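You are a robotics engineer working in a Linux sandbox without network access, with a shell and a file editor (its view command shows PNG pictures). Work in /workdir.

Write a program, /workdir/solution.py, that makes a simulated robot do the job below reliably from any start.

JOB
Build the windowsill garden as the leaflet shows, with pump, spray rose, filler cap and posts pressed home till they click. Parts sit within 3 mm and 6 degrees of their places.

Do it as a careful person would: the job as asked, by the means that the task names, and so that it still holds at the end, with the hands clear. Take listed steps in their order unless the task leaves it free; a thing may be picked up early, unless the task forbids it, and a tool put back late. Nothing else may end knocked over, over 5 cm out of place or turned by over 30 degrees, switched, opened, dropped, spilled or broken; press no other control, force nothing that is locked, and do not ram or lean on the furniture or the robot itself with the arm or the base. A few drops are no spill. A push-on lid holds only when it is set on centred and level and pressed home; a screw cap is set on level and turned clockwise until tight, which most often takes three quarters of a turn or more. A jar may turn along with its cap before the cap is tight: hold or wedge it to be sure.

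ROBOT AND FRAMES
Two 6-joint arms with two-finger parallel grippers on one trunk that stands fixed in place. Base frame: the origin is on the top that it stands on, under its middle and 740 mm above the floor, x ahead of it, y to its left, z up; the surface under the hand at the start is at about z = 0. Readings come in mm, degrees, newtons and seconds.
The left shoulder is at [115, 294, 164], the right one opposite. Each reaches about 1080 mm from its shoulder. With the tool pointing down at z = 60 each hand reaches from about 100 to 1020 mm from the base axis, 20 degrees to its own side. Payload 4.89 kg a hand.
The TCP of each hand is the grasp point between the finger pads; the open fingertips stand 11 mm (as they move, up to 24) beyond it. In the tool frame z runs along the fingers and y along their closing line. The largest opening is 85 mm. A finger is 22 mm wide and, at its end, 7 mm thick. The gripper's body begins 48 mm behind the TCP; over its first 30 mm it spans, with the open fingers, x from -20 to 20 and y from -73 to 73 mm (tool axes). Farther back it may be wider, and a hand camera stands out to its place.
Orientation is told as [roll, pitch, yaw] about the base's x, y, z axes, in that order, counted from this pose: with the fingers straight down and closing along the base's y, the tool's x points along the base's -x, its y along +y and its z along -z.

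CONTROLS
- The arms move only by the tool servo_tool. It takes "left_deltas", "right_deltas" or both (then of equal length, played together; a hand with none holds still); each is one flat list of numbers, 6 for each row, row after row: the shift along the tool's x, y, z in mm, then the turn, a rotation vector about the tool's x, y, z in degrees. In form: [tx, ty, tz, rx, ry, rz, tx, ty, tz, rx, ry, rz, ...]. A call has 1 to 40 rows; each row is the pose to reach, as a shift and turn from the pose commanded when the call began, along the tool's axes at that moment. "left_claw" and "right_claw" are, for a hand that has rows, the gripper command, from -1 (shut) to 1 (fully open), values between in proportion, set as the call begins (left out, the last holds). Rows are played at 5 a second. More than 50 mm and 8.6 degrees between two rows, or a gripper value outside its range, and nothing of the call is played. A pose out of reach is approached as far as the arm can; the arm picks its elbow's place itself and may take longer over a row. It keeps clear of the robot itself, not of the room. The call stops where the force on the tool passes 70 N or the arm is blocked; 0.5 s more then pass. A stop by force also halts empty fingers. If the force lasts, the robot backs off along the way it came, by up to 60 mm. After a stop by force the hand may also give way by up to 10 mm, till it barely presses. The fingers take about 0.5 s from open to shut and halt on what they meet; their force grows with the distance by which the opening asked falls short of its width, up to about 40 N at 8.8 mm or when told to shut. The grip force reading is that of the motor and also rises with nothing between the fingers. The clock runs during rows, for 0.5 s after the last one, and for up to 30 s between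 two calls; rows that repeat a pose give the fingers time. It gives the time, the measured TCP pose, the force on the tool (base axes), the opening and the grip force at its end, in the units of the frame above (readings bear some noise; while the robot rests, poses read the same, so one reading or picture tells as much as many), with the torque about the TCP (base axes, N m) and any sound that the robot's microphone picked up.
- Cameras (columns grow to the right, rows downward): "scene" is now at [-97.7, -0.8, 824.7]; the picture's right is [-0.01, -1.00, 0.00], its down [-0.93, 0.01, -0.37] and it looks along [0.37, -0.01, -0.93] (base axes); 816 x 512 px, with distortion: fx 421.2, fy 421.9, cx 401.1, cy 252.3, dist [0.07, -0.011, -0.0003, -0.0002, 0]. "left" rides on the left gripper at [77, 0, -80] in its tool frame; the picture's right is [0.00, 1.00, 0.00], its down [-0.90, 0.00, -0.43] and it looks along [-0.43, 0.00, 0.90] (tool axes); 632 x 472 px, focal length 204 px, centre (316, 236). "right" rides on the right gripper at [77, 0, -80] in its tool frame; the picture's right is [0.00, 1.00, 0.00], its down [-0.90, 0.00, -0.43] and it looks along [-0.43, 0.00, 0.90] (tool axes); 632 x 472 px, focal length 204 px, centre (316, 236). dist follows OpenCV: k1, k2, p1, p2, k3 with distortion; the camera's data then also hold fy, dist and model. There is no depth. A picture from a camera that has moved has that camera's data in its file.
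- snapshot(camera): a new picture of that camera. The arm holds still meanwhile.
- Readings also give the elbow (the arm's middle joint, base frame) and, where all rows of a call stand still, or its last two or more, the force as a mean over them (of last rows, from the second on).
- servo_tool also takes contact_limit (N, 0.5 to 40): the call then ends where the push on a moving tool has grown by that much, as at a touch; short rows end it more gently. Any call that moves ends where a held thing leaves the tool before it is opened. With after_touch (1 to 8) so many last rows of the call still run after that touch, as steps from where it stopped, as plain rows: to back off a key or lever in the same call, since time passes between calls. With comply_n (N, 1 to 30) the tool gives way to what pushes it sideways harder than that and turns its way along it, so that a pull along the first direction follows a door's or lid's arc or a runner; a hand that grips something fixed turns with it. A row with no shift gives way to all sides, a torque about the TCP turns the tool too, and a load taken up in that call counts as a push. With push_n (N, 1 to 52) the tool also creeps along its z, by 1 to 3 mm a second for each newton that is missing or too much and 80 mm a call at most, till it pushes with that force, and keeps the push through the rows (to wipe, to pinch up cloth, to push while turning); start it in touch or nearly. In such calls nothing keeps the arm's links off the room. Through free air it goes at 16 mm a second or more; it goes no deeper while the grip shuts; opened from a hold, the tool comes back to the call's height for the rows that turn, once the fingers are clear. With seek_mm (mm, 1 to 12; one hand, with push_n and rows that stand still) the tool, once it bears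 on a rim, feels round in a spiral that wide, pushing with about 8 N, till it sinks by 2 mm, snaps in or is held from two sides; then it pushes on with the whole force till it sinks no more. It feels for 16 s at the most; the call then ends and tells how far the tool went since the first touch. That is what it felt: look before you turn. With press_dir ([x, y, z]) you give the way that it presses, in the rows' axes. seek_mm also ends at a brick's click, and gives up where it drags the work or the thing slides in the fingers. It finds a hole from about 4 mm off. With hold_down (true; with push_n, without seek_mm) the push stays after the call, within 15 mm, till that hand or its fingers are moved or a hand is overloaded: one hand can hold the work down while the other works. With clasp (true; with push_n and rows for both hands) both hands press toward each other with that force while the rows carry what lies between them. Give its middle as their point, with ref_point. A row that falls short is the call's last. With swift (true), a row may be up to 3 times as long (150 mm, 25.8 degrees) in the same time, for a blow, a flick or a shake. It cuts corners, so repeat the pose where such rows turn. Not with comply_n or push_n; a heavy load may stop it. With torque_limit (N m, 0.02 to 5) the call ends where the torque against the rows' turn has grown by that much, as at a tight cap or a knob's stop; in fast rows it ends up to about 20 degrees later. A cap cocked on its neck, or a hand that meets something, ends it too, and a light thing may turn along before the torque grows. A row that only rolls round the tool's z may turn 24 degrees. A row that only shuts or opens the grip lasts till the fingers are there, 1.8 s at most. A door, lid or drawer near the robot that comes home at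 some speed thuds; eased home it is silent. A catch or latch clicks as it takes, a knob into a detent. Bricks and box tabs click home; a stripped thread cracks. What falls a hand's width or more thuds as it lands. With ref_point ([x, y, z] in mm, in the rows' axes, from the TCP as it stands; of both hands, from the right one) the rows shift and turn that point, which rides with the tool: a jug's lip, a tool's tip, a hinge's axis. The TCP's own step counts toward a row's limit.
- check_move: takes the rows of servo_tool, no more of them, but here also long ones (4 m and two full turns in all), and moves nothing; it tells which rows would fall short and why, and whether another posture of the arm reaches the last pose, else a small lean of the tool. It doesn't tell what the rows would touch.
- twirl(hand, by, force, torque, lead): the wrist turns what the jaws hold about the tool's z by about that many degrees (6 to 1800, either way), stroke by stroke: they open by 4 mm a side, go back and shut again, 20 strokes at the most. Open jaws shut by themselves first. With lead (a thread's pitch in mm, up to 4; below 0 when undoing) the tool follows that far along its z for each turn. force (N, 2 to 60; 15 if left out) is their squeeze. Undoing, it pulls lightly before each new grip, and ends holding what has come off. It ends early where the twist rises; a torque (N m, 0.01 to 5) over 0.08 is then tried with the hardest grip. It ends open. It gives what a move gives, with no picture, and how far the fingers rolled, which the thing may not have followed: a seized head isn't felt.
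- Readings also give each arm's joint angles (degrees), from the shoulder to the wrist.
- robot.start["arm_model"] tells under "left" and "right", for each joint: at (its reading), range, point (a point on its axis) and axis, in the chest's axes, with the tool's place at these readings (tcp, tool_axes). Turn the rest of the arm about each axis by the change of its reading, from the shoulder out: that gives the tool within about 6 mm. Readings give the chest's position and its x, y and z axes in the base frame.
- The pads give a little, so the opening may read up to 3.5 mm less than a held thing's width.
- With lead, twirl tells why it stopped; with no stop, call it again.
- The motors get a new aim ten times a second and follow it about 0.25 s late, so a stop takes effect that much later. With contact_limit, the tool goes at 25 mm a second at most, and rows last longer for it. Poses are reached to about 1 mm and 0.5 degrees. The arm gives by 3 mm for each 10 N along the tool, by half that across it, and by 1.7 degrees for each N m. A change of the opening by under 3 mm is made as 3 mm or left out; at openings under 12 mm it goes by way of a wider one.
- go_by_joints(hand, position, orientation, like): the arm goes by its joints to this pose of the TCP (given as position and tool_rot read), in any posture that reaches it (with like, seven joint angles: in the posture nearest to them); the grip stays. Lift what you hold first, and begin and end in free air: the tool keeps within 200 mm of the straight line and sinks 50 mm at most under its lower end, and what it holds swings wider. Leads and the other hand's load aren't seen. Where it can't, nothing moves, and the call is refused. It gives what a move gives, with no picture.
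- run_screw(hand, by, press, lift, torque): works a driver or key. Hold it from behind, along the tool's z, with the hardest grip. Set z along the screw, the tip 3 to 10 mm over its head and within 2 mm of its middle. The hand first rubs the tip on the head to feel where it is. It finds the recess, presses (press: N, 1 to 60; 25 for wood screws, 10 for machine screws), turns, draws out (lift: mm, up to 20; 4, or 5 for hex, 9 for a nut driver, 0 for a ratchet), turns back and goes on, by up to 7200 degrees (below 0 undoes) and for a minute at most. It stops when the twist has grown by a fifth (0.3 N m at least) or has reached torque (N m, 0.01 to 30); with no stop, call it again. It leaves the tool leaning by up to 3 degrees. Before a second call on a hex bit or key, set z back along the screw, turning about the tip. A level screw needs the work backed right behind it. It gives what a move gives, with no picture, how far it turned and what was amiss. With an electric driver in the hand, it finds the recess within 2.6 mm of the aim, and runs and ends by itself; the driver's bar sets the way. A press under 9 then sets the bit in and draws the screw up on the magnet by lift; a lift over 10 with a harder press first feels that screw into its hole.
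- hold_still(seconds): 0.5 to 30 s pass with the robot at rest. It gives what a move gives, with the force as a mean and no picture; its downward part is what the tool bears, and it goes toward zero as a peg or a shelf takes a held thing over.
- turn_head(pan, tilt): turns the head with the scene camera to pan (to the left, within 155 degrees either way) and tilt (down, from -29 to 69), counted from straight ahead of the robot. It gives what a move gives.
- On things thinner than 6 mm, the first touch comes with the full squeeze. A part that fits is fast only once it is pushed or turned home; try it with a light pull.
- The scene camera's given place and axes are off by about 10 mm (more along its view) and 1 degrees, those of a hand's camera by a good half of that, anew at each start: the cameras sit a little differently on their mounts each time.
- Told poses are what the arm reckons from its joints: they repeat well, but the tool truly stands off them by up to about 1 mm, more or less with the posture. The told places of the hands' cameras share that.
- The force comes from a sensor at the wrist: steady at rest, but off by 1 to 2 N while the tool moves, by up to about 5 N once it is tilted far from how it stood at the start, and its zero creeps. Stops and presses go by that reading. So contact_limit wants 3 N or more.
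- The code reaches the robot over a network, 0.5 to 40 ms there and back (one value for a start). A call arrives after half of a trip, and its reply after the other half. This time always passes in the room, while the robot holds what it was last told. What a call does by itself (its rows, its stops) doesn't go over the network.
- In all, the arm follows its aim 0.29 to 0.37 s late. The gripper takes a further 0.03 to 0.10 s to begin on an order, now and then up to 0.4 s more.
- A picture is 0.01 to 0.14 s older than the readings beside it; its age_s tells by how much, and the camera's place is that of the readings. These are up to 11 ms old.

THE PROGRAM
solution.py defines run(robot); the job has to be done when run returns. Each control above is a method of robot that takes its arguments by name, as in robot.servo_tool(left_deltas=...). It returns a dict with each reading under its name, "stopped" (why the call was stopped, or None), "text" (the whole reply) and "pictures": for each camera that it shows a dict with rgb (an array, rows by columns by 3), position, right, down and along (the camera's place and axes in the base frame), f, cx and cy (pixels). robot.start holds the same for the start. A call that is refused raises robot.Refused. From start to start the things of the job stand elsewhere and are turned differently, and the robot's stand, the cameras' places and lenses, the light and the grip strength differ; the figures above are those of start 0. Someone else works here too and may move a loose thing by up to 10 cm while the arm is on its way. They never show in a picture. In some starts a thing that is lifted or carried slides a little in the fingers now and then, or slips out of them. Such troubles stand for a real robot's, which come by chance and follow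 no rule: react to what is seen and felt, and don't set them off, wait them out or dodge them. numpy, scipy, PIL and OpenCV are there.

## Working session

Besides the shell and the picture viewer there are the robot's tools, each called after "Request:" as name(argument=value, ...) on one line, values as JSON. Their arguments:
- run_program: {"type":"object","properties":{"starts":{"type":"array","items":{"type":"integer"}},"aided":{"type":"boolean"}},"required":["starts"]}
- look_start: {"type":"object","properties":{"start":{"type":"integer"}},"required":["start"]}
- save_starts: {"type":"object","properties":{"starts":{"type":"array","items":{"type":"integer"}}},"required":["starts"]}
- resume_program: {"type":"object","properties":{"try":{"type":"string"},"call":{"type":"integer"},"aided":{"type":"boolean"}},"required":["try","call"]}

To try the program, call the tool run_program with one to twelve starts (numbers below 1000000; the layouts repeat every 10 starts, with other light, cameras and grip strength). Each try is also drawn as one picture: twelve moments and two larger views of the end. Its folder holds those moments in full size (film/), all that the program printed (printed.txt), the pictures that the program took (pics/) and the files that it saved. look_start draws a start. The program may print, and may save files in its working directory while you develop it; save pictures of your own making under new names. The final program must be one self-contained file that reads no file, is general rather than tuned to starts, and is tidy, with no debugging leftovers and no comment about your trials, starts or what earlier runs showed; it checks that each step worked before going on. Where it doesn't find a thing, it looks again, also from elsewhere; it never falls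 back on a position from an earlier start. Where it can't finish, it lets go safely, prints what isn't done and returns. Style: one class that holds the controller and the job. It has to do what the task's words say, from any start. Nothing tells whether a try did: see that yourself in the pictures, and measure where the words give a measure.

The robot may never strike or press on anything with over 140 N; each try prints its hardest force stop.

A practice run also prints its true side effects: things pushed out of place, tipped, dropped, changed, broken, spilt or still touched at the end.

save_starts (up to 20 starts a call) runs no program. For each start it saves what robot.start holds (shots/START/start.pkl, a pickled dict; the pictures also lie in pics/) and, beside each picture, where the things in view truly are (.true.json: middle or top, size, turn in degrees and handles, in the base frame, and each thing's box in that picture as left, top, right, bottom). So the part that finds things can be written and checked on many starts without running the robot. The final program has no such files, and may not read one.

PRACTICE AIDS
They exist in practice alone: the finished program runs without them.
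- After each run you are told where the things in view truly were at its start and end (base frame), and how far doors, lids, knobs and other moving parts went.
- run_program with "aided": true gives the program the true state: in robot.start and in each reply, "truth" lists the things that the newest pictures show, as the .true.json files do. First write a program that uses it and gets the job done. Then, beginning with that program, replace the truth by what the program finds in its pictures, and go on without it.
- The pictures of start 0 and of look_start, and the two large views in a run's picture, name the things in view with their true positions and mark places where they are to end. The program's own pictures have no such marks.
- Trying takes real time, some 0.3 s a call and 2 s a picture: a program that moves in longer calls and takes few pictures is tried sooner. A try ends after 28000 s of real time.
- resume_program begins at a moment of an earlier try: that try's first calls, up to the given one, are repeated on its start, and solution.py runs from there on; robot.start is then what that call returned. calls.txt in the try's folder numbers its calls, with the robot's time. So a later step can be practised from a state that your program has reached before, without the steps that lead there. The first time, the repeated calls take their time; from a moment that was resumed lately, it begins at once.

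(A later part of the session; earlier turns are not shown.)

View /workdir/runs/004_start0/film.png

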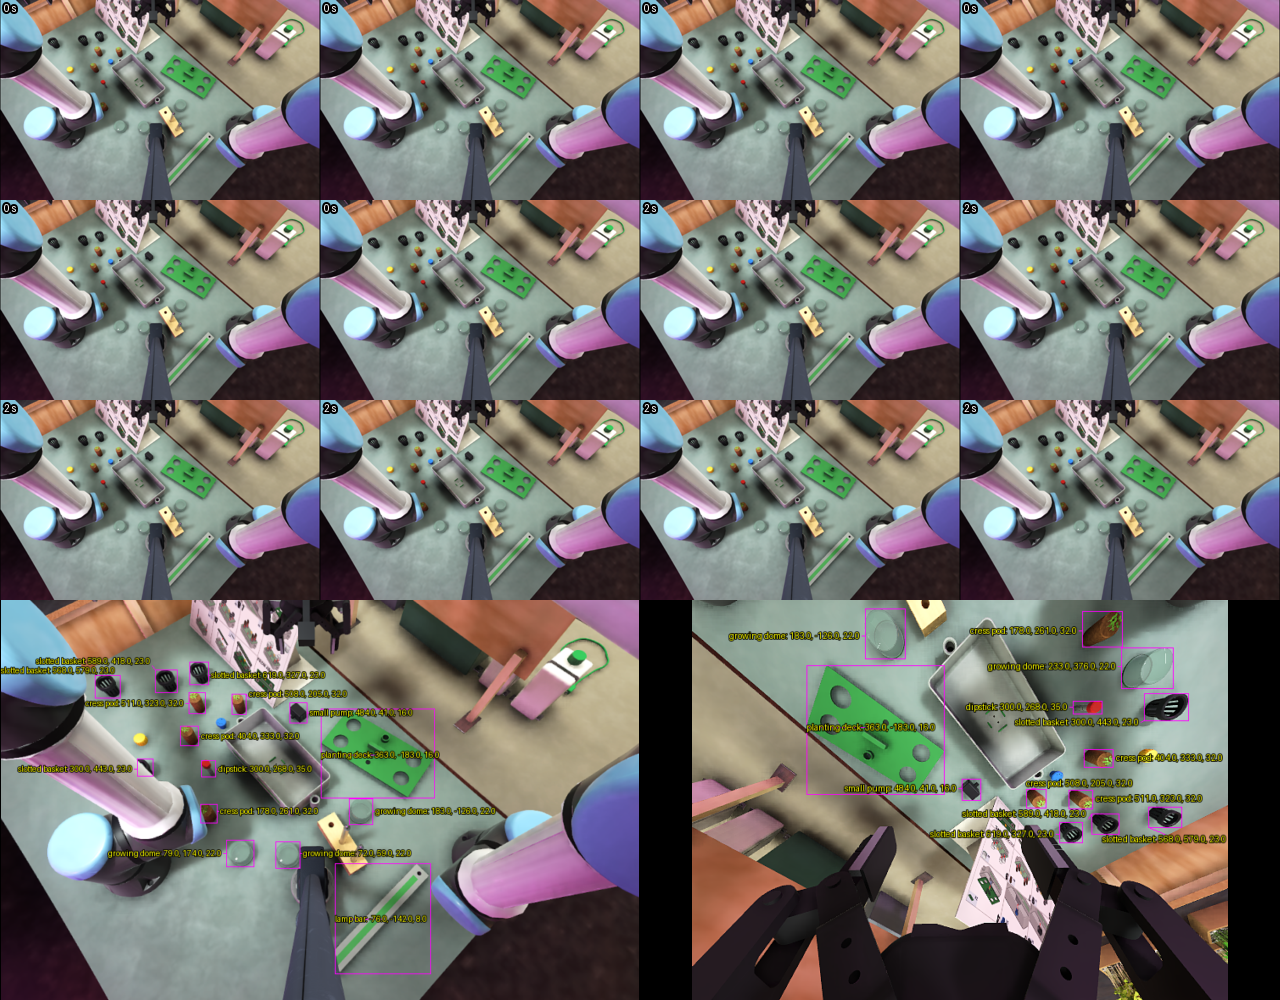

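```bash
cd /workdir; cat > dev/lib.py <<'E'
import numpy as np, cv2, json, pickle
from scipy.spatial.transform import Rotation as Rot
R0=np.diag([-1.,1,-1])
def rpy2R(rpy): return Rot.from_euler('xyz',rpy,degrees=True).as_matrix()@R0
def R2rpy(R): return Rot.from_matrix(R@R0).as_euler('xyz',degrees=True)
def Rz(a): return Rot.from_euler('z',a,degrees=True).as_matrix()
def Ry(a): return Rot.from_euler('y',a,degrees=True).as_matrix()
def Rx(a): return Rot.from_euler('x',a,degrees=True).as_matrix()
def loadpic(path):
    p=json.load(open(path.replace('.png','.json')))
    p={k:(np.array(v,float) if isinstance(v,list) else v) for k,v in p.items()}
    p['rgb']=cv2.imread(path)[:,:,::-1].copy(); return p
def ray(p,u,v):
    x=(u-p['cx'])/p['f']; y=(v-p['cy'])/p.get('fy',p['f'])
    if 'dist' in p:
        x,y=cv2.undistortPoints(np.array([[[x,y]]],float),np.eye(3),np.array(p['dist']))[0,0]
    return p['right']*x+p['down']*y+p['along']
def onz(p,u,v,z=0):
    d=ray(p,u,v); return p['position']+d*(z-p['position'][2])/d[2]
def proj(p,X):
    X=np.atleast_2d(X)-p['position']; c=np.stack([X@p['right'],X@p['down'],X@p['along']],-1)
    x=c[:,0]/c[:,2]; y=c[:,1]/c[:,2]
    if 'dist' in p:
        k=p['dist']; r2=x*x+y*y; s=1+k[0]*r2+k[1]*r2*r2; x=x*s;y=y*s
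    return np.stack([x*p['f']+p['cx'],y*p.get('fy',p['f'])+p['cy']],-1)
CAMP=np.array([77.,0,-80]); CAMR=np.array([[0,1,0],[-0.903,0,-0.4297],[-0.4297,0,0.903]]).T
def tool_for_cam(pos,along,down):
    along=np.array(along,float); along/=np.linalg.norm(along); down=np.array(down,float); down-=along*(down@along); down/=np.linalg.norm(down)
    C=np.stack([np.cross(down,along),down,along],1); R=Rot.from_matrix(C@CAMR.T).as_matrix()
    return np.array(pos)-R@CAMP,R
class Dev:
    def __init__(s,robot):
        s.r=robot; s.last=robot.start
    def pose(s,h): return np.array(s.last[h+'_position']),rpy2R(s.last[h+'_tool_rot'])
    def move(s,h,p,R=None,claw=None,step=40,astep=7.5,hold=1,**kw):
        p0,Ra=s.pose(h)
        if R is None: R=Ra
        p=np.array(p,float); rv=Rot.from_matrix(Ra.T@R).as_rotvec(degrees=True)
        n=int(max(1,np.ceil(np.linalg.norm(p-p0)/step),np.ceil(np.linalg.norm(rv)/astep)))
        if n>38:
            s.move(h,(p0+p)/2,Ra@Rot.from_rotvec(rv/2,degrees=True).as_matrix(),claw,step,astep,0,**kw); return s.move(h,p,R,claw,step,astep,hold,**kw)
        rows=[]
        for k in list(range(1,n+1))+[n]*hold: rows+=list(Ra.T@(p-p0)*k/n)+list(rv*k/n)
        a={h+'_deltas':[float(x) for x in rows]}
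        if claw is not None: a[h+'_claw']=claw
        s.last=s.r.servo_tool(**a,**kw)
        if s.last['stopped'] or np.linalg.norm(s.pose(h)[0]-p)>2: print('move',h,p.round(1),'->',s.last[h+'_position'],s.last[h+'_tool_rot'],s.last['stopped'])
        return s.last
    def snap(s,h): return s.r.snapshot(camera=h)['pictures'][h]
E
python3 - <<'E'
import sys; sys.path.insert(0,'dev')
from lib import *
p=loadpic('shots/5/pics/000_left.png'); print(onz(p,48,168),onz(p,252,307))
p=loadpic('shots/5/pics/000_right.png'); print(onz(p,380,213), onz(p,305,266))
p=loadpic('shots/0/pics/000_left.png'); print(onz(p,80,146),onz(p,270,293))
E
```

```text
[597.4275454  14.4453742   0.       ] [9.21850411e+02 3.27753813e+02 5.68434189e-14]
[604.64265298  61.89376366   0.        ] [720.24843423 -78.86245313   0.        ]
[511.67198677 123.178745     0.        ] [812.86444884 397.80731459   0.        ]
```

```bash
cd /workdir; cat > solution.py <<'E'
import sys; sys.path.insert(0,'/workdir/dev')
from lib import *
def run(robot):
    d=Dev(robot)
    e=np.array([0.738,0.674,0]); b=np.array([0.674,-0.738,0]); up=b*0.45+np.array([0,0,0.893]); n=-b*0.893+np.array([0,0,0.45])
    c=np.array([662,260,0])+up*148
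    d.move('right',[388,-200,400])
    d.move('left',[560,480,380])
    along=-n*0.98+up*0.2
    for du,dv,dist in [(0,60,260),(-120,90,170),(0,90,170),(120,90,170),(120,0,170),(0,0,170),(-120,0,170),(-120,-50,170),(0,-50,170),(120,-50,170)]:
        p,R=tool_for_cam(c+e*du+up*dv+n*dist,-n,up)
        print(p,R2rpy(R))
        d.move('left',p,R)
        d.snap('left')
E
```

```text
(no output)
```

Request:
run_program(starts=[0])

```text
start 0: the program ran to its end; ended at 19 s after 22 calls; force stops 0; side effects: none; picture: runs/005_start0/film.png
truly, at the start (base frame, mm): planting deck middle [363.0, -183.0, 16.0], turned -127.0 degrees; slotted basket middle [300.0, 443.0, 23.0], turned -37.0 degrees; cress pod middle [511.0, 323.0, 32.0], turned 44.0 degrees; growing dome middle [233.0, 376.0, 22.0], turned 19.0 degrees; slotted basket middle [568.0, 579.0, 23.0], turned 11.0 degrees; cress pod middle [404.0, 333.0, 32.0], turned -10.0 degrees; growing dome middle [79.0, 174.0, 22.0], turned 120.0 degrees; slotted basket middle [589.0, 418.0, 23.0], turned 68.0 degrees; cress pod middle [178.0, 261.0, 32.0], turned 117.0 degrees; growing dome middle [72.0, 59.0, 22.0], turned -138.0 degrees; slotted basket middle [619.0, 327.0, 23.0], turned -3.0 degrees; cress pod middle [508.0, 205.0, 32.0], turned -52.0 degrees; growing dome middle [183.0, -126.0, 22.0], turned 21.0 degrees; dipstick middle [300.0, 268.0, 35.0], turned 13.0 degrees; lamp bar middle [-76.0, -142.0, 8.0], turned -48.0 degrees; small pump middle [484.0, 41.0, 16.0], turned -137.0 degrees
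truly, at the end (base frame, mm): planting deck middle [363.0, -183.0, 16.0], turned -127.0 degrees; slotted basket middle [300.0, 443.0, 23.0], turned -37.0 degrees; cress pod middle [511.0, 323.0, 32.0], turned 44.0 degrees; growing dome middle [233.0, 376.0, 22.0], turned 19.0 degrees; slotted basket middle [568.0, 579.0, 23.0], turned 11.0 degrees; cress pod middle [404.0, 333.0, 32.0], turned -10.0 degrees; growing dome middle [79.0, 174.0, 22.0], turned 120.0 degrees; slotted basket middle [589.0, 418.0, 23.0], turned 68.0 degrees; cress pod middle [178.0, 261.0, 32.0], turned 117.0 degrees; growing dome middle [72.0, 59.0, 22.0], turned -138.0 degrees; slotted basket middle [619.0, 327.0, 23.0], turned -3.0 degrees; cress pod middle [508.0, 205.0, 32.0], turned -52.0 degrees; growing dome middle [183.0, -126.0, 22.0], turned 21.0 degrees; dipstick middle [300.0, 268.0, 35.0], turned 13.0 degrees; lamp bar middle [-76.0, -142.0, 8.0], turned -48.0 degrees; small pump middle [484.0, 41.0, 16.0], turned -137.0 degrees
[642.69163119 281.14180442 286.71645001] [ 1.27222187e-14 -3.77953109e+01 -4.75951996e+01]
[617.40001119 130.98574442 273.00645001] [ 1.27222187e-14 -3.77953109e+01 -4.75951996e+01]
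[705.96001119 211.86574442 273.00645001] [ 1.27222187e-14 -3.77953109e+01 -4.75951996e+01]
[794.52001119 292.74574442 273.00645001] [ 1.27222187e-14 -3.77953109e+01 -4.75951996e+01]
[767.22301119 322.63474442 192.63645001] [ 1.27222187e-14 -3.77953109e+01 -4.75951996e+01]
[678.66301119 241.75474442 192.63645001] [ 1.27222187e-14 -3.77953109e+01 -4.75951996e+01]
[590.10301119 160.87474442 192.63645001] [ 1.27222187e-14 -3.77953109e+01 -4.75951996e+01]
[574.93801119 177.47974442 147.98645001] [ 1.27222187e-14 -3.77953109e+01 -4.75951996e+01]
[663.49801119 258.35974442 147.98645001] [ 1.27222187e-14 -3.77953109e+01 -4.75951996e+01]
[752.05801119 339.23974442 147.98645001] [ 1.27222187e-14 -3.77953109e+01 -4.75951996e+01]
```

```bash
cd /workdir; ls runs/005_start0/pics/*.png; python3 - <<'E'
import cv2
i=cv2.imread('runs/005_start0/pics/001_left.png')[::-1,::-1]
cv2.imwrite('dev/m1.png',cv2.resize(i[120:420,100:540],None,fx=3.5,fy=3.5,interpolation=cv2.INTER_CUBIC))
E
```

```text
runs/005_start0/pics/000_left.png
runs/005_start0/pics/000_right.png
runs/005_start0/pics/000_scene.png
runs/005_start0/pics/005_left.png
runs/005_start0/pics/007_left.png
runs/005_start0/pics/009_left.png
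runs/005_start0/pics/011_left.png
runs/005_start0/pics/014_left.png
runs/005_start0/pics/016_left.png
runs/005_start0/pics/018_left.png
runs/005_start0/pics/020_left.png
runs/005_start0/pics/023_left.png
runs/005_start0/pics/025_left.png[ WARN:0@0.009] global loadsave.cpp:275 findDecoder imread_('runs/005_start0/pics/001_left.png'): can't open/read file: check file path/integrity
Traceback (most recent call last):
  File "<stdin>", line 2, in <module>
TypeError: 'NoneType' object is not subscriptable
```

View /workdir/dev/m1.png

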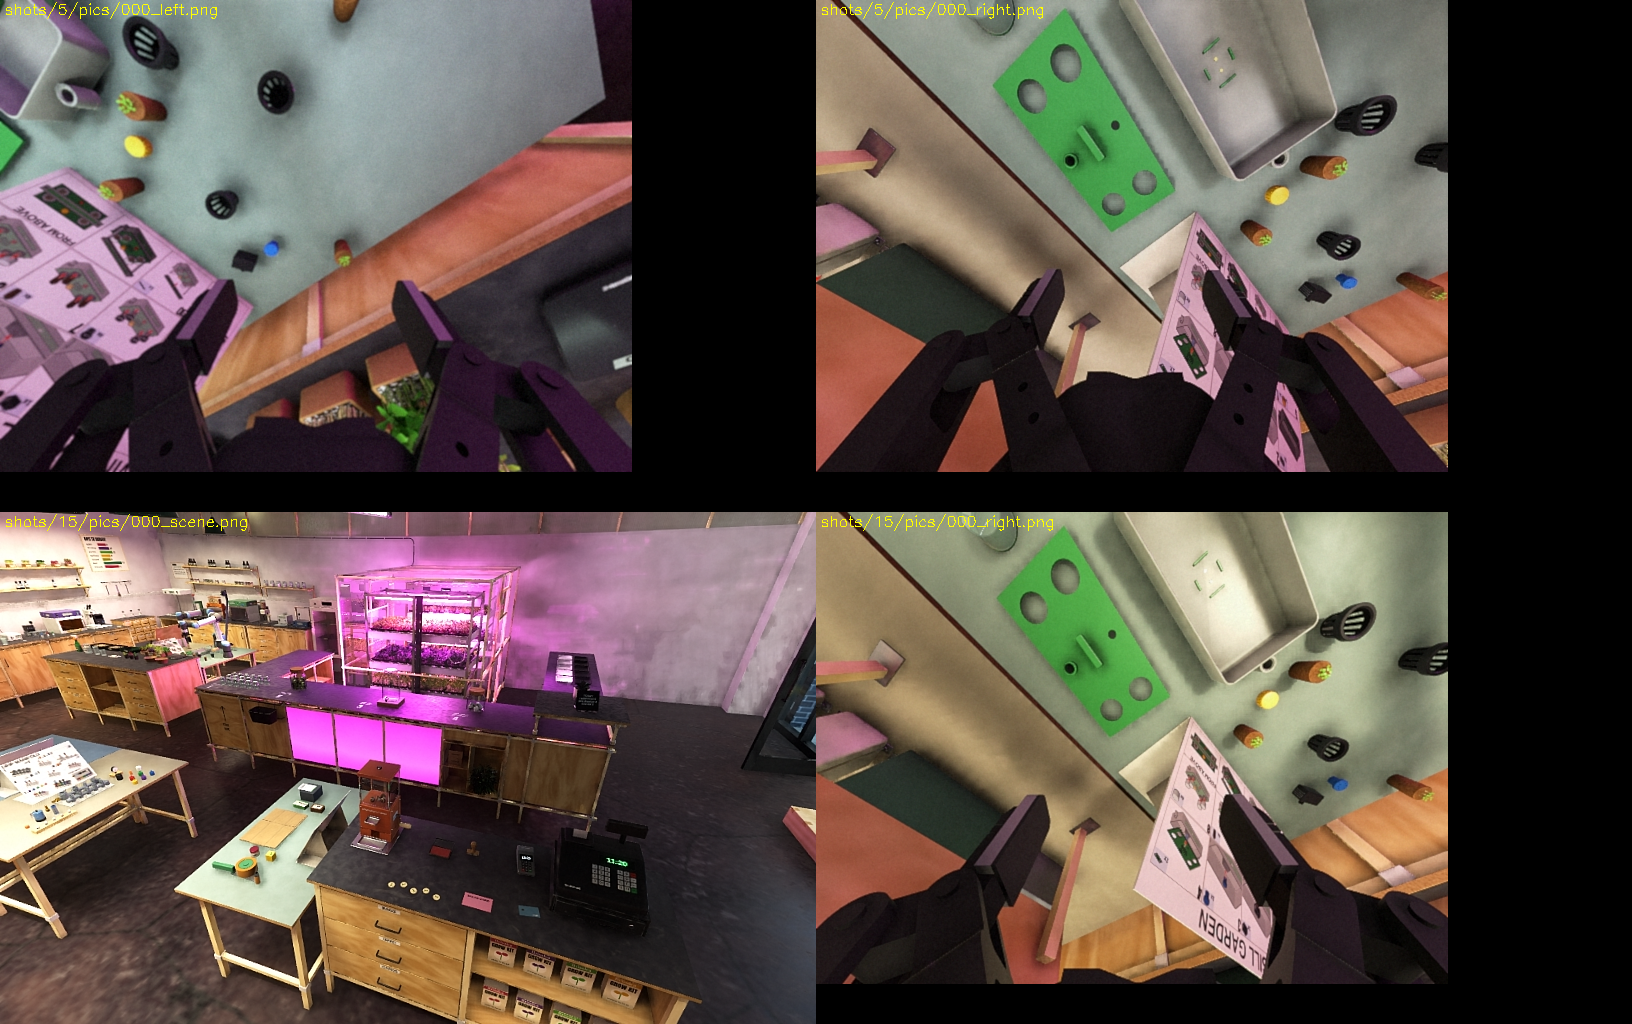

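```bash
cd /workdir; python3 - <<'E'
import cv2
i=cv2.imread('runs/005_start0/pics/005_left.png')[::-1,::-1]
cv2.imwrite('dev/m1.png',cv2.resize(i[140:440,100:540],None,fx=3,fy=3,interpolation=cv2.INTER_CUBIC))
E
```

```text
(no output)
```

View /workdir/dev/m1.png

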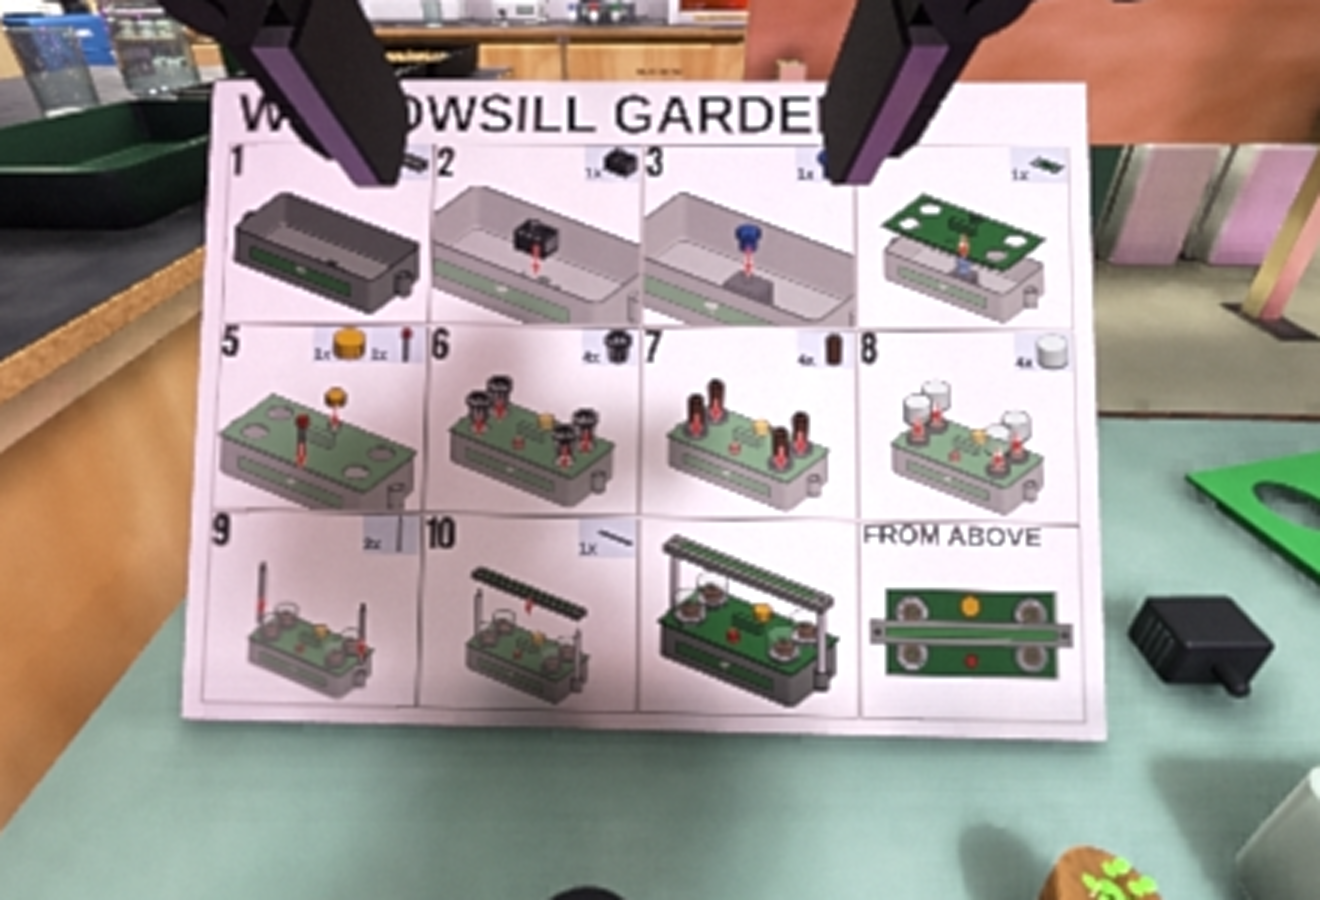

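```bash
cd /workdir; python3 - <<'E'
import sys; sys.path.insert(0,'dev')
from lib import *
import glob
fs=sorted(glob.glob('runs/005_start0/pics/0*_left.png'))[2:]
ims=[cv2.imread(f)[::-1,::-1] for f in fs]
def cr(i,x0,y0,w,h,s): return cv2.resize(i[y0:y0+h,x0:x0+w],None,fx=s,fy=s,interpolation=cv2.INTER_CUBIC)
cv2.imwrite('dev/m1.png',np.vstack([cr(ims[1],60,215,512,115,3.0),cr(ims[4],60,195,512,230,3.0)]))
E
```

```text
(no output)
```

View /workdir/dev/m1.png

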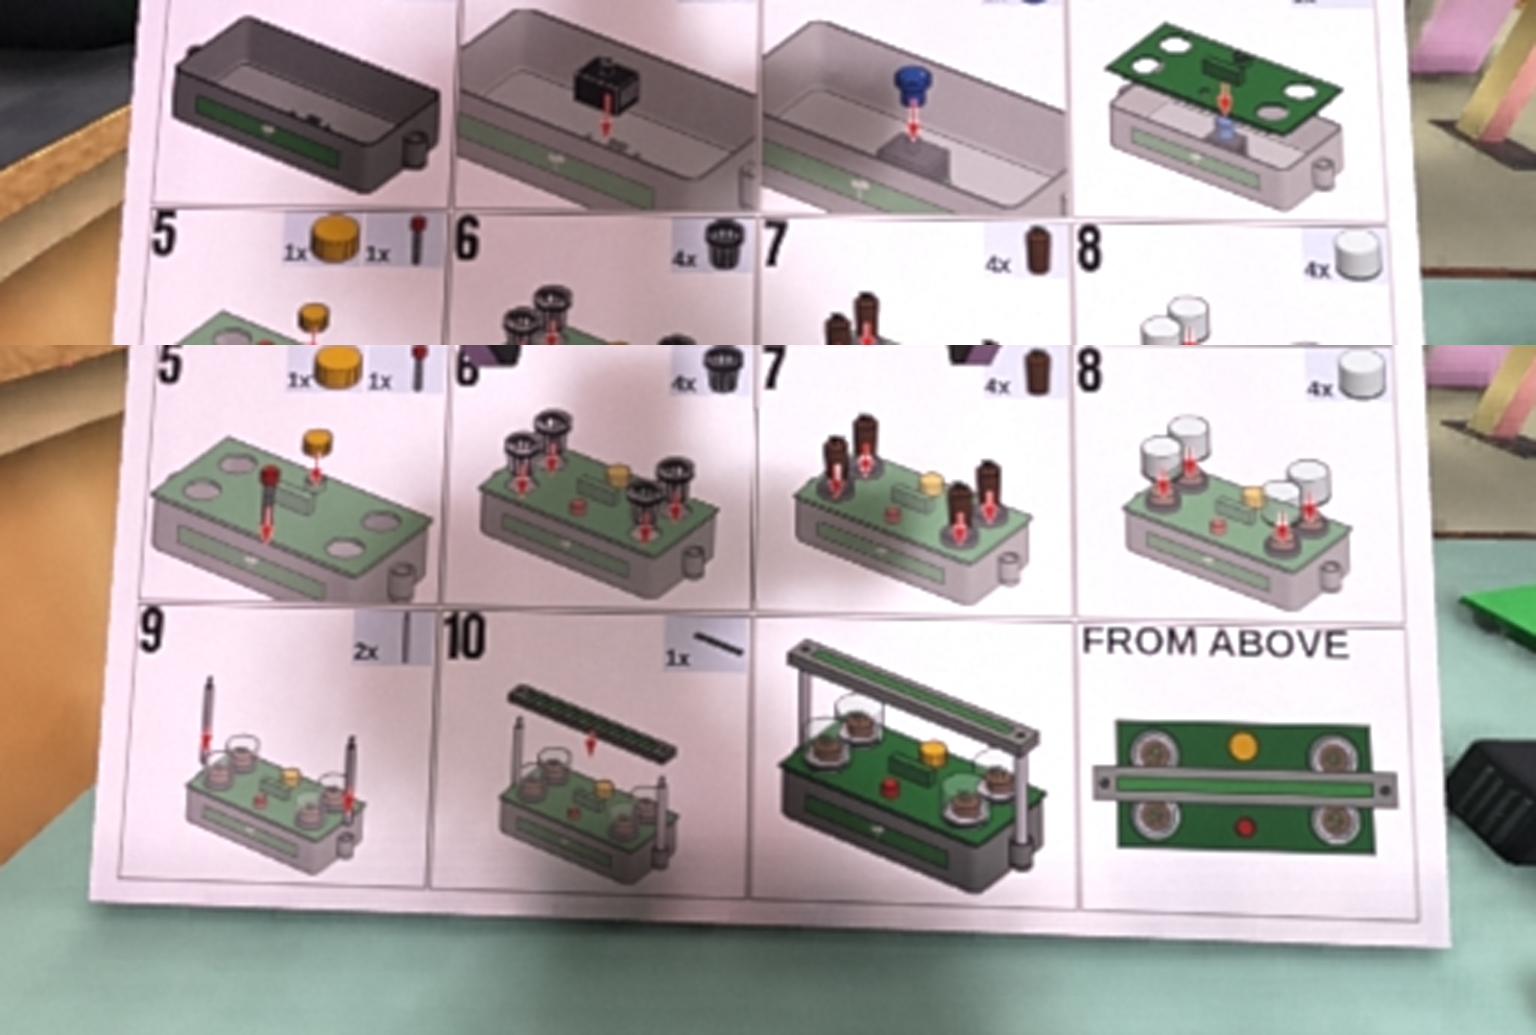

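```bash
cd /workdir
python3 - <<'E'
import sys; sys.path.insert(0,'dev')
from lib import *
def fk(q,side):
    # side +1 right, -1 left (mirror in y)
    A=Rz(q[0]); o=np.array([60,-420,163.9])
    p=o+A@(Ry(q[1])@[0,0,425]+Ry(q[1]+q[2])@[0,0,392]+[0,134,0])
    B=A@Ry(q[1]+q[2]-q[3]); p=p+B@[100,0,0]
    C=B@Rx(90-q[4])@Rz(-q[5])@R0
    p=p+C@[0,0,242.1]
    if side<0: M=np.diag([1,-1,1.]); p=M@p; C=M@C@M
    return p,C
for s in range(20):
    st=pickle.load(open(f'shots/{s}/start.pkl','rb'))
    out=[]
    for h,sd in (('left',-1),('right',1)):
        q=np.delete(st[h+'_joint angles'],2); p,C=fk(q,sd)
        out+=[(p-st[h+'_position']).round(1),(R2rpy(C)-st[h+'_tool_rot']).round(1)]
    P=st['pictures']
    print(s,*out,[(P[h]['f'],P[h]['cx'],P[h]['cy'],P[h].get('dist'),P[h]['rgb'].shape) for h in ('left',)], P['right']['f'])
E
```

```text
0 [-0.2 -0.1  0.3] [0.  0.  0.1] [ 0.4  0.1 -0.4] [0. 0. 0.] [(204.3, 316.0, 236.0, None, (472, 632, 3))] 204.3
1 [ 0.3  0.5 -0.4] [0. 0. 0.] [0.7 0.  0.1] [-0.  -0.1  0.1] [(204.3, 316.0, 236.0, None, (472, 632, 3))] 204.3
2 [0.4 0.1 0.1] [ 0.1 -0.  -0. ] [ 0.3  0.1 -0. ] [0. 0. 0.] [(204.3, 316.0, 236.0, None, (472, 632, 3))] 204.3
3 [ 0.   0.2 -0.7] [0.  0.1 0. ] [-0.1 -0.4 -0.2] [ 0.   0.  -0.1] [(204.3, 316.0, 236.0, None, (472, 632, 3))] 204.3
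4 [-0.  -0.  -0.1] [0.  0.  0.1] [ 0.2 -0.3  0.1] [ 0.  -0.1 -0. ] [(204.3, 316.0, 236.0, None, (472, 632, 3))] 204.3
5 [-0.3 -0.  -0.9] [-0.   0.1 -0. ] [-0.   0.3  0.6] [ 0.  -0.1  0.1] [(204.3, 316.0, 236.0, None, (472, 632, 3))] 204.3
6 [-0.2  0.1 -0.3] [0.  0.  0.1] [ 0.5 -0.1 -0.4] [-0.  0. -0.] [(204.3, 316.0, 236.0, None, (472, 632, 3))] 204.3
7 [-0.2  0.3 -0.6] [0.  0.1 0. ] [0.3 0.2 0.5] [ 0.  -0.1 -0. ] [(204.3, 316.0, 236.0, None, (472, 632, 3))] 204.3
8 [ 0.1 -0.  -0.1] [-0.  0. -0.] [ 0.2 -0.3 -0.6] [0. 0. 0.] [(204.3, 316.0, 236.0, None, (472, 632, 3))] 204.3
9 [ 0.2  0.5 -0.3] [0.  0.  0.1] [ 0.2  0.1 -0.3] [ 0. -0.  0.] [(204.3, 316.0, 236.0, None, (472, 632, 3))] 204.3
10 [ 0.4  0.1 -0.3] [-0.  0. -0.] [0.2 0.5 0.3] [ 0.1 -0.1 -0. ] [(204.3, 316.0, 236.0, None, (472, 632, 3))] 204.3
11 [ 0.3  0.4 -0.4] [-0. -0.  0.] [ 0.  -0.1 -0.8] [0. 0. 0.] [(204.3, 316.0, 236.0, None, (472, 632, 3))] 204.3
12 [-0.2 -0.   0.2] [ 0. -0.  0.] [0.1 0.4 0.3] [ 0.  -0.1  0. ] [(204.3, 316.0, 236.0, None, (472, 632, 3))] 204.3
13 [ 0.1 -0.2  0.1] [0. 0. 0.] [-0.6 -0.1 -0.2] [ 0.   0.1 -0.1] [(204.3, 316.0, 236.0, None, (472, 632, 3))] 204.3
14 [-0.1 -0.1 -0.1] [ 0.  -0.  -0.1] [-0.6  0.2  0.3] [0. 0. 0.] [(204.3, 316.0, 236.0, None, (472, 632, 3))] 204.3
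15 [-0.2 -0.5 -0.3] [ 0.   0.  -0.1] [ 0.5 -0.2 -0.2] [0. 0. 0.] [(204.3, 316.0, 236.0, None, (472, 632, 3))] 204.3
16 [-0.   0.3  0.1] [ 0. -0. -0.] [ 0.2 -0.1 -0.3] [0. 0. 0.] [(204.3, 316.0, 236.0, None, (472, 632, 3))] 204.3
17 [ 0.4  0.3 -0.5] [0. 0. 0.] [ 0.5 -0.1  0.2] [ 0.  -0.1 -0. ] [(204.3, 316.0, 236.0, None, (472, 632, 3))] 204.3
18 [-0.3  0.  -0.4] [0.  0.1 0. ] [-0.1 -0.1 -0.3] [0. 0. 0.] [(204.3, 316.0, 236.0, None, (472, 632, 3))] 204.3
19 [ 0.   0.  -0.5] [-0. -0. -0.] [ 0.1  0.5 -0.1] [-0. -0. -0.] [(204.3, 316.0, 236.0, None, (472, 632, 3))] 204.3
```

```bash
cd /workdir; python3 - <<'E'
import sys; sys.path.insert(0,'dev')
from lib import *
p=loadpic('shots/3/pics/000_scene.png')
for n,u,v,z in [('rose',370,160,20),('cap',413,181,15),('sock far',428,183,50),('sock near',436,268,50),('holder',436,288,30),('holder',441,335,30),('post',442,299,150),('post',444,316,150),('leafl',459,203,0),('leafl',447,123,0),('mast',396,385,0),('pump',359,240,16),('deck',510,225,10)]:
    print(n,onz(p,u,v,z).round())
E
```

```text
rose [878.  38.  20.]
cap [ 761. -114.   15.]
sock far [ 712. -161.   50.]
sock near [ 372. -142.   50.]
holder [ 319. -136.   30.]
holder [ 184. -130.   30.]
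post [ 230. -127.  150.]
post [ 187. -125.  150.]
leafl [ 656. -267.    0.]
leafl [1104. -293.    0.]
mast [79. -6.  0.]
pump [513.  82.  16.]
deck [ 539. -413.   10.]
```

```bash
cd /workdir; cat >> dev/lib.py <<'E'
def viewpose(T,az,el,dist,off=8):
    """camera looks along azimuth az, el deg below horizontal at T; T appears off deg above the picture centre"""
    def dirv(e): return np.array([np.cos(np.radians(az))*np.cos(np.radians(e)),np.sin(np.radians(az))*np.cos(np.radians(e)),-np.sin(np.radians(e))])
    return tool_for_cam(np.array(T,float)-dirv(el)*dist,dirv(el-off),dirv(el-off-90))
E
cat > solution.py <<'E'
import sys; sys.path.insert(0,'/workdir/dev')
from lib import *
import pickle
def run(robot):
    d=Dev(robot); log=[]
    def view(name,h,T,az,el,dist,off=8):
        p,R=viewpose(T,az,el,dist,off)
        p0,Ra=d.pose(h)
        if np.linalg.norm((p-p0)[:2])>30 or abs(R2rpy(R)[2]-R2rpy(Ra)[2])>10:
            z=max(p0[2],p[2],200)
            d.move(h,[p0[0],p0[1],z],hold=0); d.move(h,[p[0],p[1],z],R,hold=0)
        d.move(h,p,R,hold=2)
        pic=d.snap(h); log.append(dict(name=name,hand=h,pic=pic,pos=d.last[h+'_position'],rot=d.last[h+'_tool_rot'],q=d.last[h+'_joint angles']))
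        print(len(log)-1,name,p.round(),R2rpy(R).round(),d.last[h+'_joint angles'])
    d.move('right',[529,-333,420]); d.move('right',[420,-700,420])
    d.move('left',[639,102,400])
    L='left'
    view('tank',L,[550,-150,30],-90,70,330)
    view('tank',L,[550,-150,0],-90,85,190)
    view('tank',L,[550,-150,0],-20,70,190)
    view('tank',L,[550,-80,30],-90,35,220)
    view('sock',L,[385,-145,50],-90,85,150)
    view('sock',L,[385,-145,50],-120,40,150)
    view('pump',L,[524,79,16],-45,85,125)
    view('pump',L,[524,79,16],-45,40,125)
    view('pump',L,[524,79,16],-135,40,125)
    view('pump',L,[524,79,16],45,45,125)
    view('dome',L,[341,90,22],-90,85,140)
    view('dome',L,[341,90,22],-90,40,140)
    view('mast',L,[30,0,100],-130,35,330)
    view('holder',L,[255,-135,80],-80,40,300)
    view('basket',L,[774,102,23],-20,88,135)
    view('basket',L,[774,102,23],-20,40,135)
    view('pod',L,[760,-28,32],-40,88,140)
    view('pod',L,[760,-28,32],-60,40,135)
    view('rose',L,[875,40,13],-20,80,130)
    view('rose',L,[875,40,13],-20,40,130)
    view('right',L,[420,-700,420],-90,10,800)
    d.move('left',[500,300,400],R0); d.move('left',[500,600,400],R0)
    R='right'
    view('deck',R,[540,-395,10],0,80,300)
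    view('deck',R,[540,-395,10],-10,88,170)
    view('deck',R,[540,-395,10],60,45,200)
    view('dip',R,[403,-254,35],70,40,160)
    d.move(R,[403,-254,300])
    view('post',R,[250,-135,150],90,85,200)
    pickle.dump(log,open('log.pkl','wb'))
E
```

```text
(no output)
```

Request:
run_program(starts=[3], aided=true)

```text
start 3: the program ran to its end; ended at 152 s after 110 calls; force stops 0; side effects: none; picture: runs/006_start3/film.png
truly, at the start (base frame, mm): planting deck middle [540.0, -395.0, 16.0], turned 87.0 degrees; slotted basket middle [774.0, 102.0, 23.0], turned 49.0 degrees; cress pod middle [842.0, -139.0, 32.0], turned -28.0 degrees; growing dome middle [341.0, 90.0, 22.0], turned -111.0 degrees; slotted basket middle [1011.0, -18.0, 23.0], turned 178.0 degrees; cress pod middle [911.0, -131.0, 32.0], turned 60.0 degrees; growing dome middle [416.0, 6.0, 22.0], turned -100.0 degrees; slotted basket middle [756.0, -182.0, 23.0], turned -164.0 degrees; cress pod middle [1002.0, -132.0, 32.0], turned 124.0 degrees; growing dome middle [348.0, -333.0, 22.0], turned -149.0 degrees; slotted basket middle [903.0, 162.0, 23.0], turned 108.0 degrees; cress pod middle [760.0, -28.0, 32.0], turned -153.0 degrees; growing dome middle [7.0, -117.0, 22.0], turned 18.0 degrees; dipstick middle [403.0, -254.0, 35.0], turned 91.0 degrees; lamp bar middle [119.0, -171.0, 8.0], turned -96.0 degrees; small pump middle [524.0, 79.0, 16.0], turned 45.0 degrees
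truly, at the end (base frame, mm): planting deck middle [540.0, -395.0, 16.0], turned 87.0 degrees; slotted basket middle [774.0, 102.0, 23.0], turned 49.0 degrees; growing dome middle [341.0, 90.0, 22.0], turned -111.0 degrees; slotted basket middle [1011.0, -18.0, 23.0], turned 178.0 degrees; cress pod middle [911.0, -131.0, 32.0], turned 60.0 degrees; growing dome middle [416.0, 6.0, 22.0], turned -100.0 degrees; slotted basket middle [756.0, -182.0, 23.0], turned -164.0 degrees; cress pod middle [1002.0, -132.0, 32.0], turned 124.0 degrees; growing dome middle [348.0, -333.0, 22.0], turned -149.0 degrees; slotted basket middle [903.0, 162.0, 23.0], turned 108.0 degrees; cress pod middle [760.0, -28.0, 32.0], turned -153.0 degrees; growing dome middle [7.0, -117.0, 22.0], turned 18.0 degrees; dipstick middle [403.0, -254.0, 35.0], turned 91.0 degrees; lamp bar middle [119.0, -171.0, 8.0], turned -96.0 degrees; small pump middle [591.0, 28.0, 16.0], turned 46.0 degrees; spray rose middle [879.0, 37.0, 13.0], turned 136.0 degrees
.  45.] [32.2, 24.7, 0.0, 110.5, 141.8, 116.8, 75.9]
10 dome [341.  44.  67.] [  0.  12. -90.] [41.6, 13.8, 0.0, 117.5, 122.9, 99.4, -47.6]
11 dome [341.  89.  86.] [  0. -33. -90.] [12.6, -2.5, 0.0, 145.4, 150.8, 58.3, -75.1]
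12 mast [133. 123. 273.] [   0.  -38. -130.] [15.2, -40.5, 0.0, 129.2, 70.7, 56.6, -120.3]
13 holder [234. -15. 247.] [  0. -33. -80.] [40.7, -18.1, 0.0, 132.4, 140.4, 70.1, -34.8]
move left [819.3  85.5 246.4] -> [783.0, 81.1, 246.0] [-1.6, 12.5, -23.8] None
14 basket [819.  86.  60.] [ -0.  15. -20.] [14.8, 68.1, 0.0, 22.3, 75.1, 91.2, -4.8]
move left [819.1  85.8 200. ] -> [818.1, 86.7, 129.5] [-0.1, 15.2, -19.8] None
15 basket [778. 100.  84.] [ -0. -33. -20.] [13.1, 38.7, 0.0, 93.0, 164.1, 86.5, -5.9]
move left [796.8 -58.9 200. ] -> [791.7, -24.1, 199.3] [1.2, 4.7, -35.9] None
move left [796.8 -58.9  74.3] -> [790.3, -26.1, 186.8] [1.4, 5.6, -36.3] None
16 pod [797. -59.  74.] [ -0.  15. -40.] [23.2, 67.4, 0.0, 6.5, 68.8, 92.7, -13.1]
move left [790.3 -26.1 200. ] -> [789.6, -26.4, 194.0] [1.4, 5.4, -36.3] None
17 pod [762. -32.  93.] [  0. -33. -60.] [17.3, 43.5, 0.0, 80.4, 149.1, 68.6, -37.8]
move left [915.8  25.2 200. ] -> [864.7, 7.5, 199.4] [-3.0, -5.7, -32.5] None
move left [915.8  25.2  51.7] -> [866.1, 9.3, 190.6] [-3.3, -5.2, -32.0] None
18 rose [916.  25.  52.] [ -0.   7. -20.] [17.3, 69.8, 0.0, 3.4, 77.4, 85.5, -14.7]
move left [882.9  37.1 200. ] -> [884.1, 36.5, 201.6] [0.3, -32.3, -20.1] None
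19 rose [883.  37.  71.] [ -0. -33. -20.] [15.8, 53.6, 0.0, 66.3, 152.4, 87.8, -3.5]
move left [882.9  37.8 590.4] -> [882.2, 38.0, 465.6] [0.0, -32.6, -19.9] None
20 right [420. -19. 590.] [  0. -63. -90.] [13.4, -9.8, 0.0, 88.3, 102.4, 30.2, -62.4]
21 deck [ 554. -395.  216.] [0. 7. 0.] [-12.0, 4.9, 0.0, 102.7, 100.3, 91.6, -11.9]
22 deck [ 586. -403.   82.] [  0.  15. -10.] [-12.7, 20.9, 0.0, 103.1, 108.7, 90.4, -2.5]
move right [ 521.9 -426.3  200. ] -> [532.5, -421.5, 200.8] [3.6, -21.6, 48.9] stopped in row 11 (right hand): the arm was blocked; the commanded pose is now the measured one
move right [ 521.9 -426.3  116.1] -> [532.4, -407.7, 196.1] [2.2, -22.3, 50.9] stopped in row 3 (right hand): the arm was blocked; the commanded pose is now the measured one
23 deck [ 522. -426.  116.] [ -0. -28.  60.] [-27.0, -6.4, 0.0, 122.3, 118.4, 67.7, -77.9]
24 dip [ 398. -268.  112.] [  0. -33.  70.] [-21.1, -19.2, 0.0, 148.4, 128.2, 57.5, -91.3]
25 post [250. -94. 255.] [ 0. 12. 90.] [44.8, -11.2, 0.0, 112.1, 92.0, 98.7, -44.5]
```

```bash
cd /workdir; head -14 runs/006_start3/printed.txt; cat > dev/sheet.py <<'E'
import sys,pickle,cv2,numpy as np
# sheet.py log out cols x0 y0 w h scale idx...
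log=pickle.load(open(sys.argv[1],'rb')); cols=int(sys.argv[3]); x0,y0,w,h=map(int,sys.argv[4:8]); s=float(sys.argv[8]); idx=list(map(int,sys.argv[9:]))
ims=[]
for k in idx:
    i=log[k]['pic']['rgb'][y0:y0+h,x0:x0+w,::-1][::-1,::-1]
    i=cv2.resize(i,None,fx=s,fy=s,interpolation=cv2.INTER_CUBIC if s>1 else cv2.INTER_AREA); cv2.putText(i,f"{k} {log[k]['name']}",(4,14),0,0.5,(0,255,255),1); ims.append(i)
while len(ims)%cols: ims.append(ims[0]*0)
cv2.imwrite(sys.argv[2],np.vstack([np.hstack(ims[r:r+cols]) for r in range(0,len(ims),cols)]))
E
python3 dev/sheet.py runs/006_start3/log.pkl dev/m1.png 2 66 30 500 290 1.5 0 1 2 3 12 13
```

```text
0 tank [ 550. -118.  264.] [  0.  -3. -90.] [36.3, 30.5, 0.0, 63.5, 95.5, 87.6, -53.4]
1 tank [ 550. -191.   95.] [  0.  12. -90.] [44.2, 51.3, 0.0, 51.1, 93.9, 98.9, -45.1]
2 tank [ 565. -155.  102.] [  0.  -3. -20.] [38.9, 41.1, 0.0, 70.6, 114.2, 90.7, 18.9]
3 tank [550. -10. 140.] [  0. -38. -90.] [16.1, 20.7, 0.0, 109.1, 141.6, 54.1, -70.2]
4 sock [ 385. -190.  105.] [  0.  12. -90.] [53.3, 38.1, 0.0, 72.8, 100.6, 97.0, -36.0]
5 sock [ 388. -139.  120.] [   0.  -33. -120.] [35.5, 23.2, 0.0, 103.7, 130.0, 57.5, -83.6]
6 pump [557.  46.  46.] [ -0.  12. -45.] [26.2, 33.6, 0.0, 89.7, 111.4, 94.2, -18.5]
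7 pump [533.  70.  70.] [  0. -33. -45.] [17.1, 20.8, 0.0, 128.4, 178.6, 75.4, -23.8]
8 pump [515.  70.  70.] [   0.  -33. -135.] [12.4, 25.9, 0.0, 101.9, 108.9, 63.1, -127.0]
9 pump [536.  91.  69.] [ -0. -28.  45.] [32.2, 24.7, 0.0, 110.5, 141.8, 116.8, 75.9]
10 dome [341.  44.  67.] [  0.  12. -90.] [41.6, 13.8, 0.0, 117.5, 122.9, 99.4, -47.6]
11 dome [341.  89.  86.] [  0. -33. -90.] [12.6, -2.5, 0.0, 145.4, 150.8, 58.3, -75.1]
12 mast [133. 123. 273.] [   0.  -38. -130.] [15.2, -40.5, 0.0, 129.2, 70.7, 56.6, -120.3]
13 holder [234. -15. 247.] [  0. -33. -80.] [40.7, -18.1, 0.0, 132.4, 140.4, 70.1, -34.8]
```

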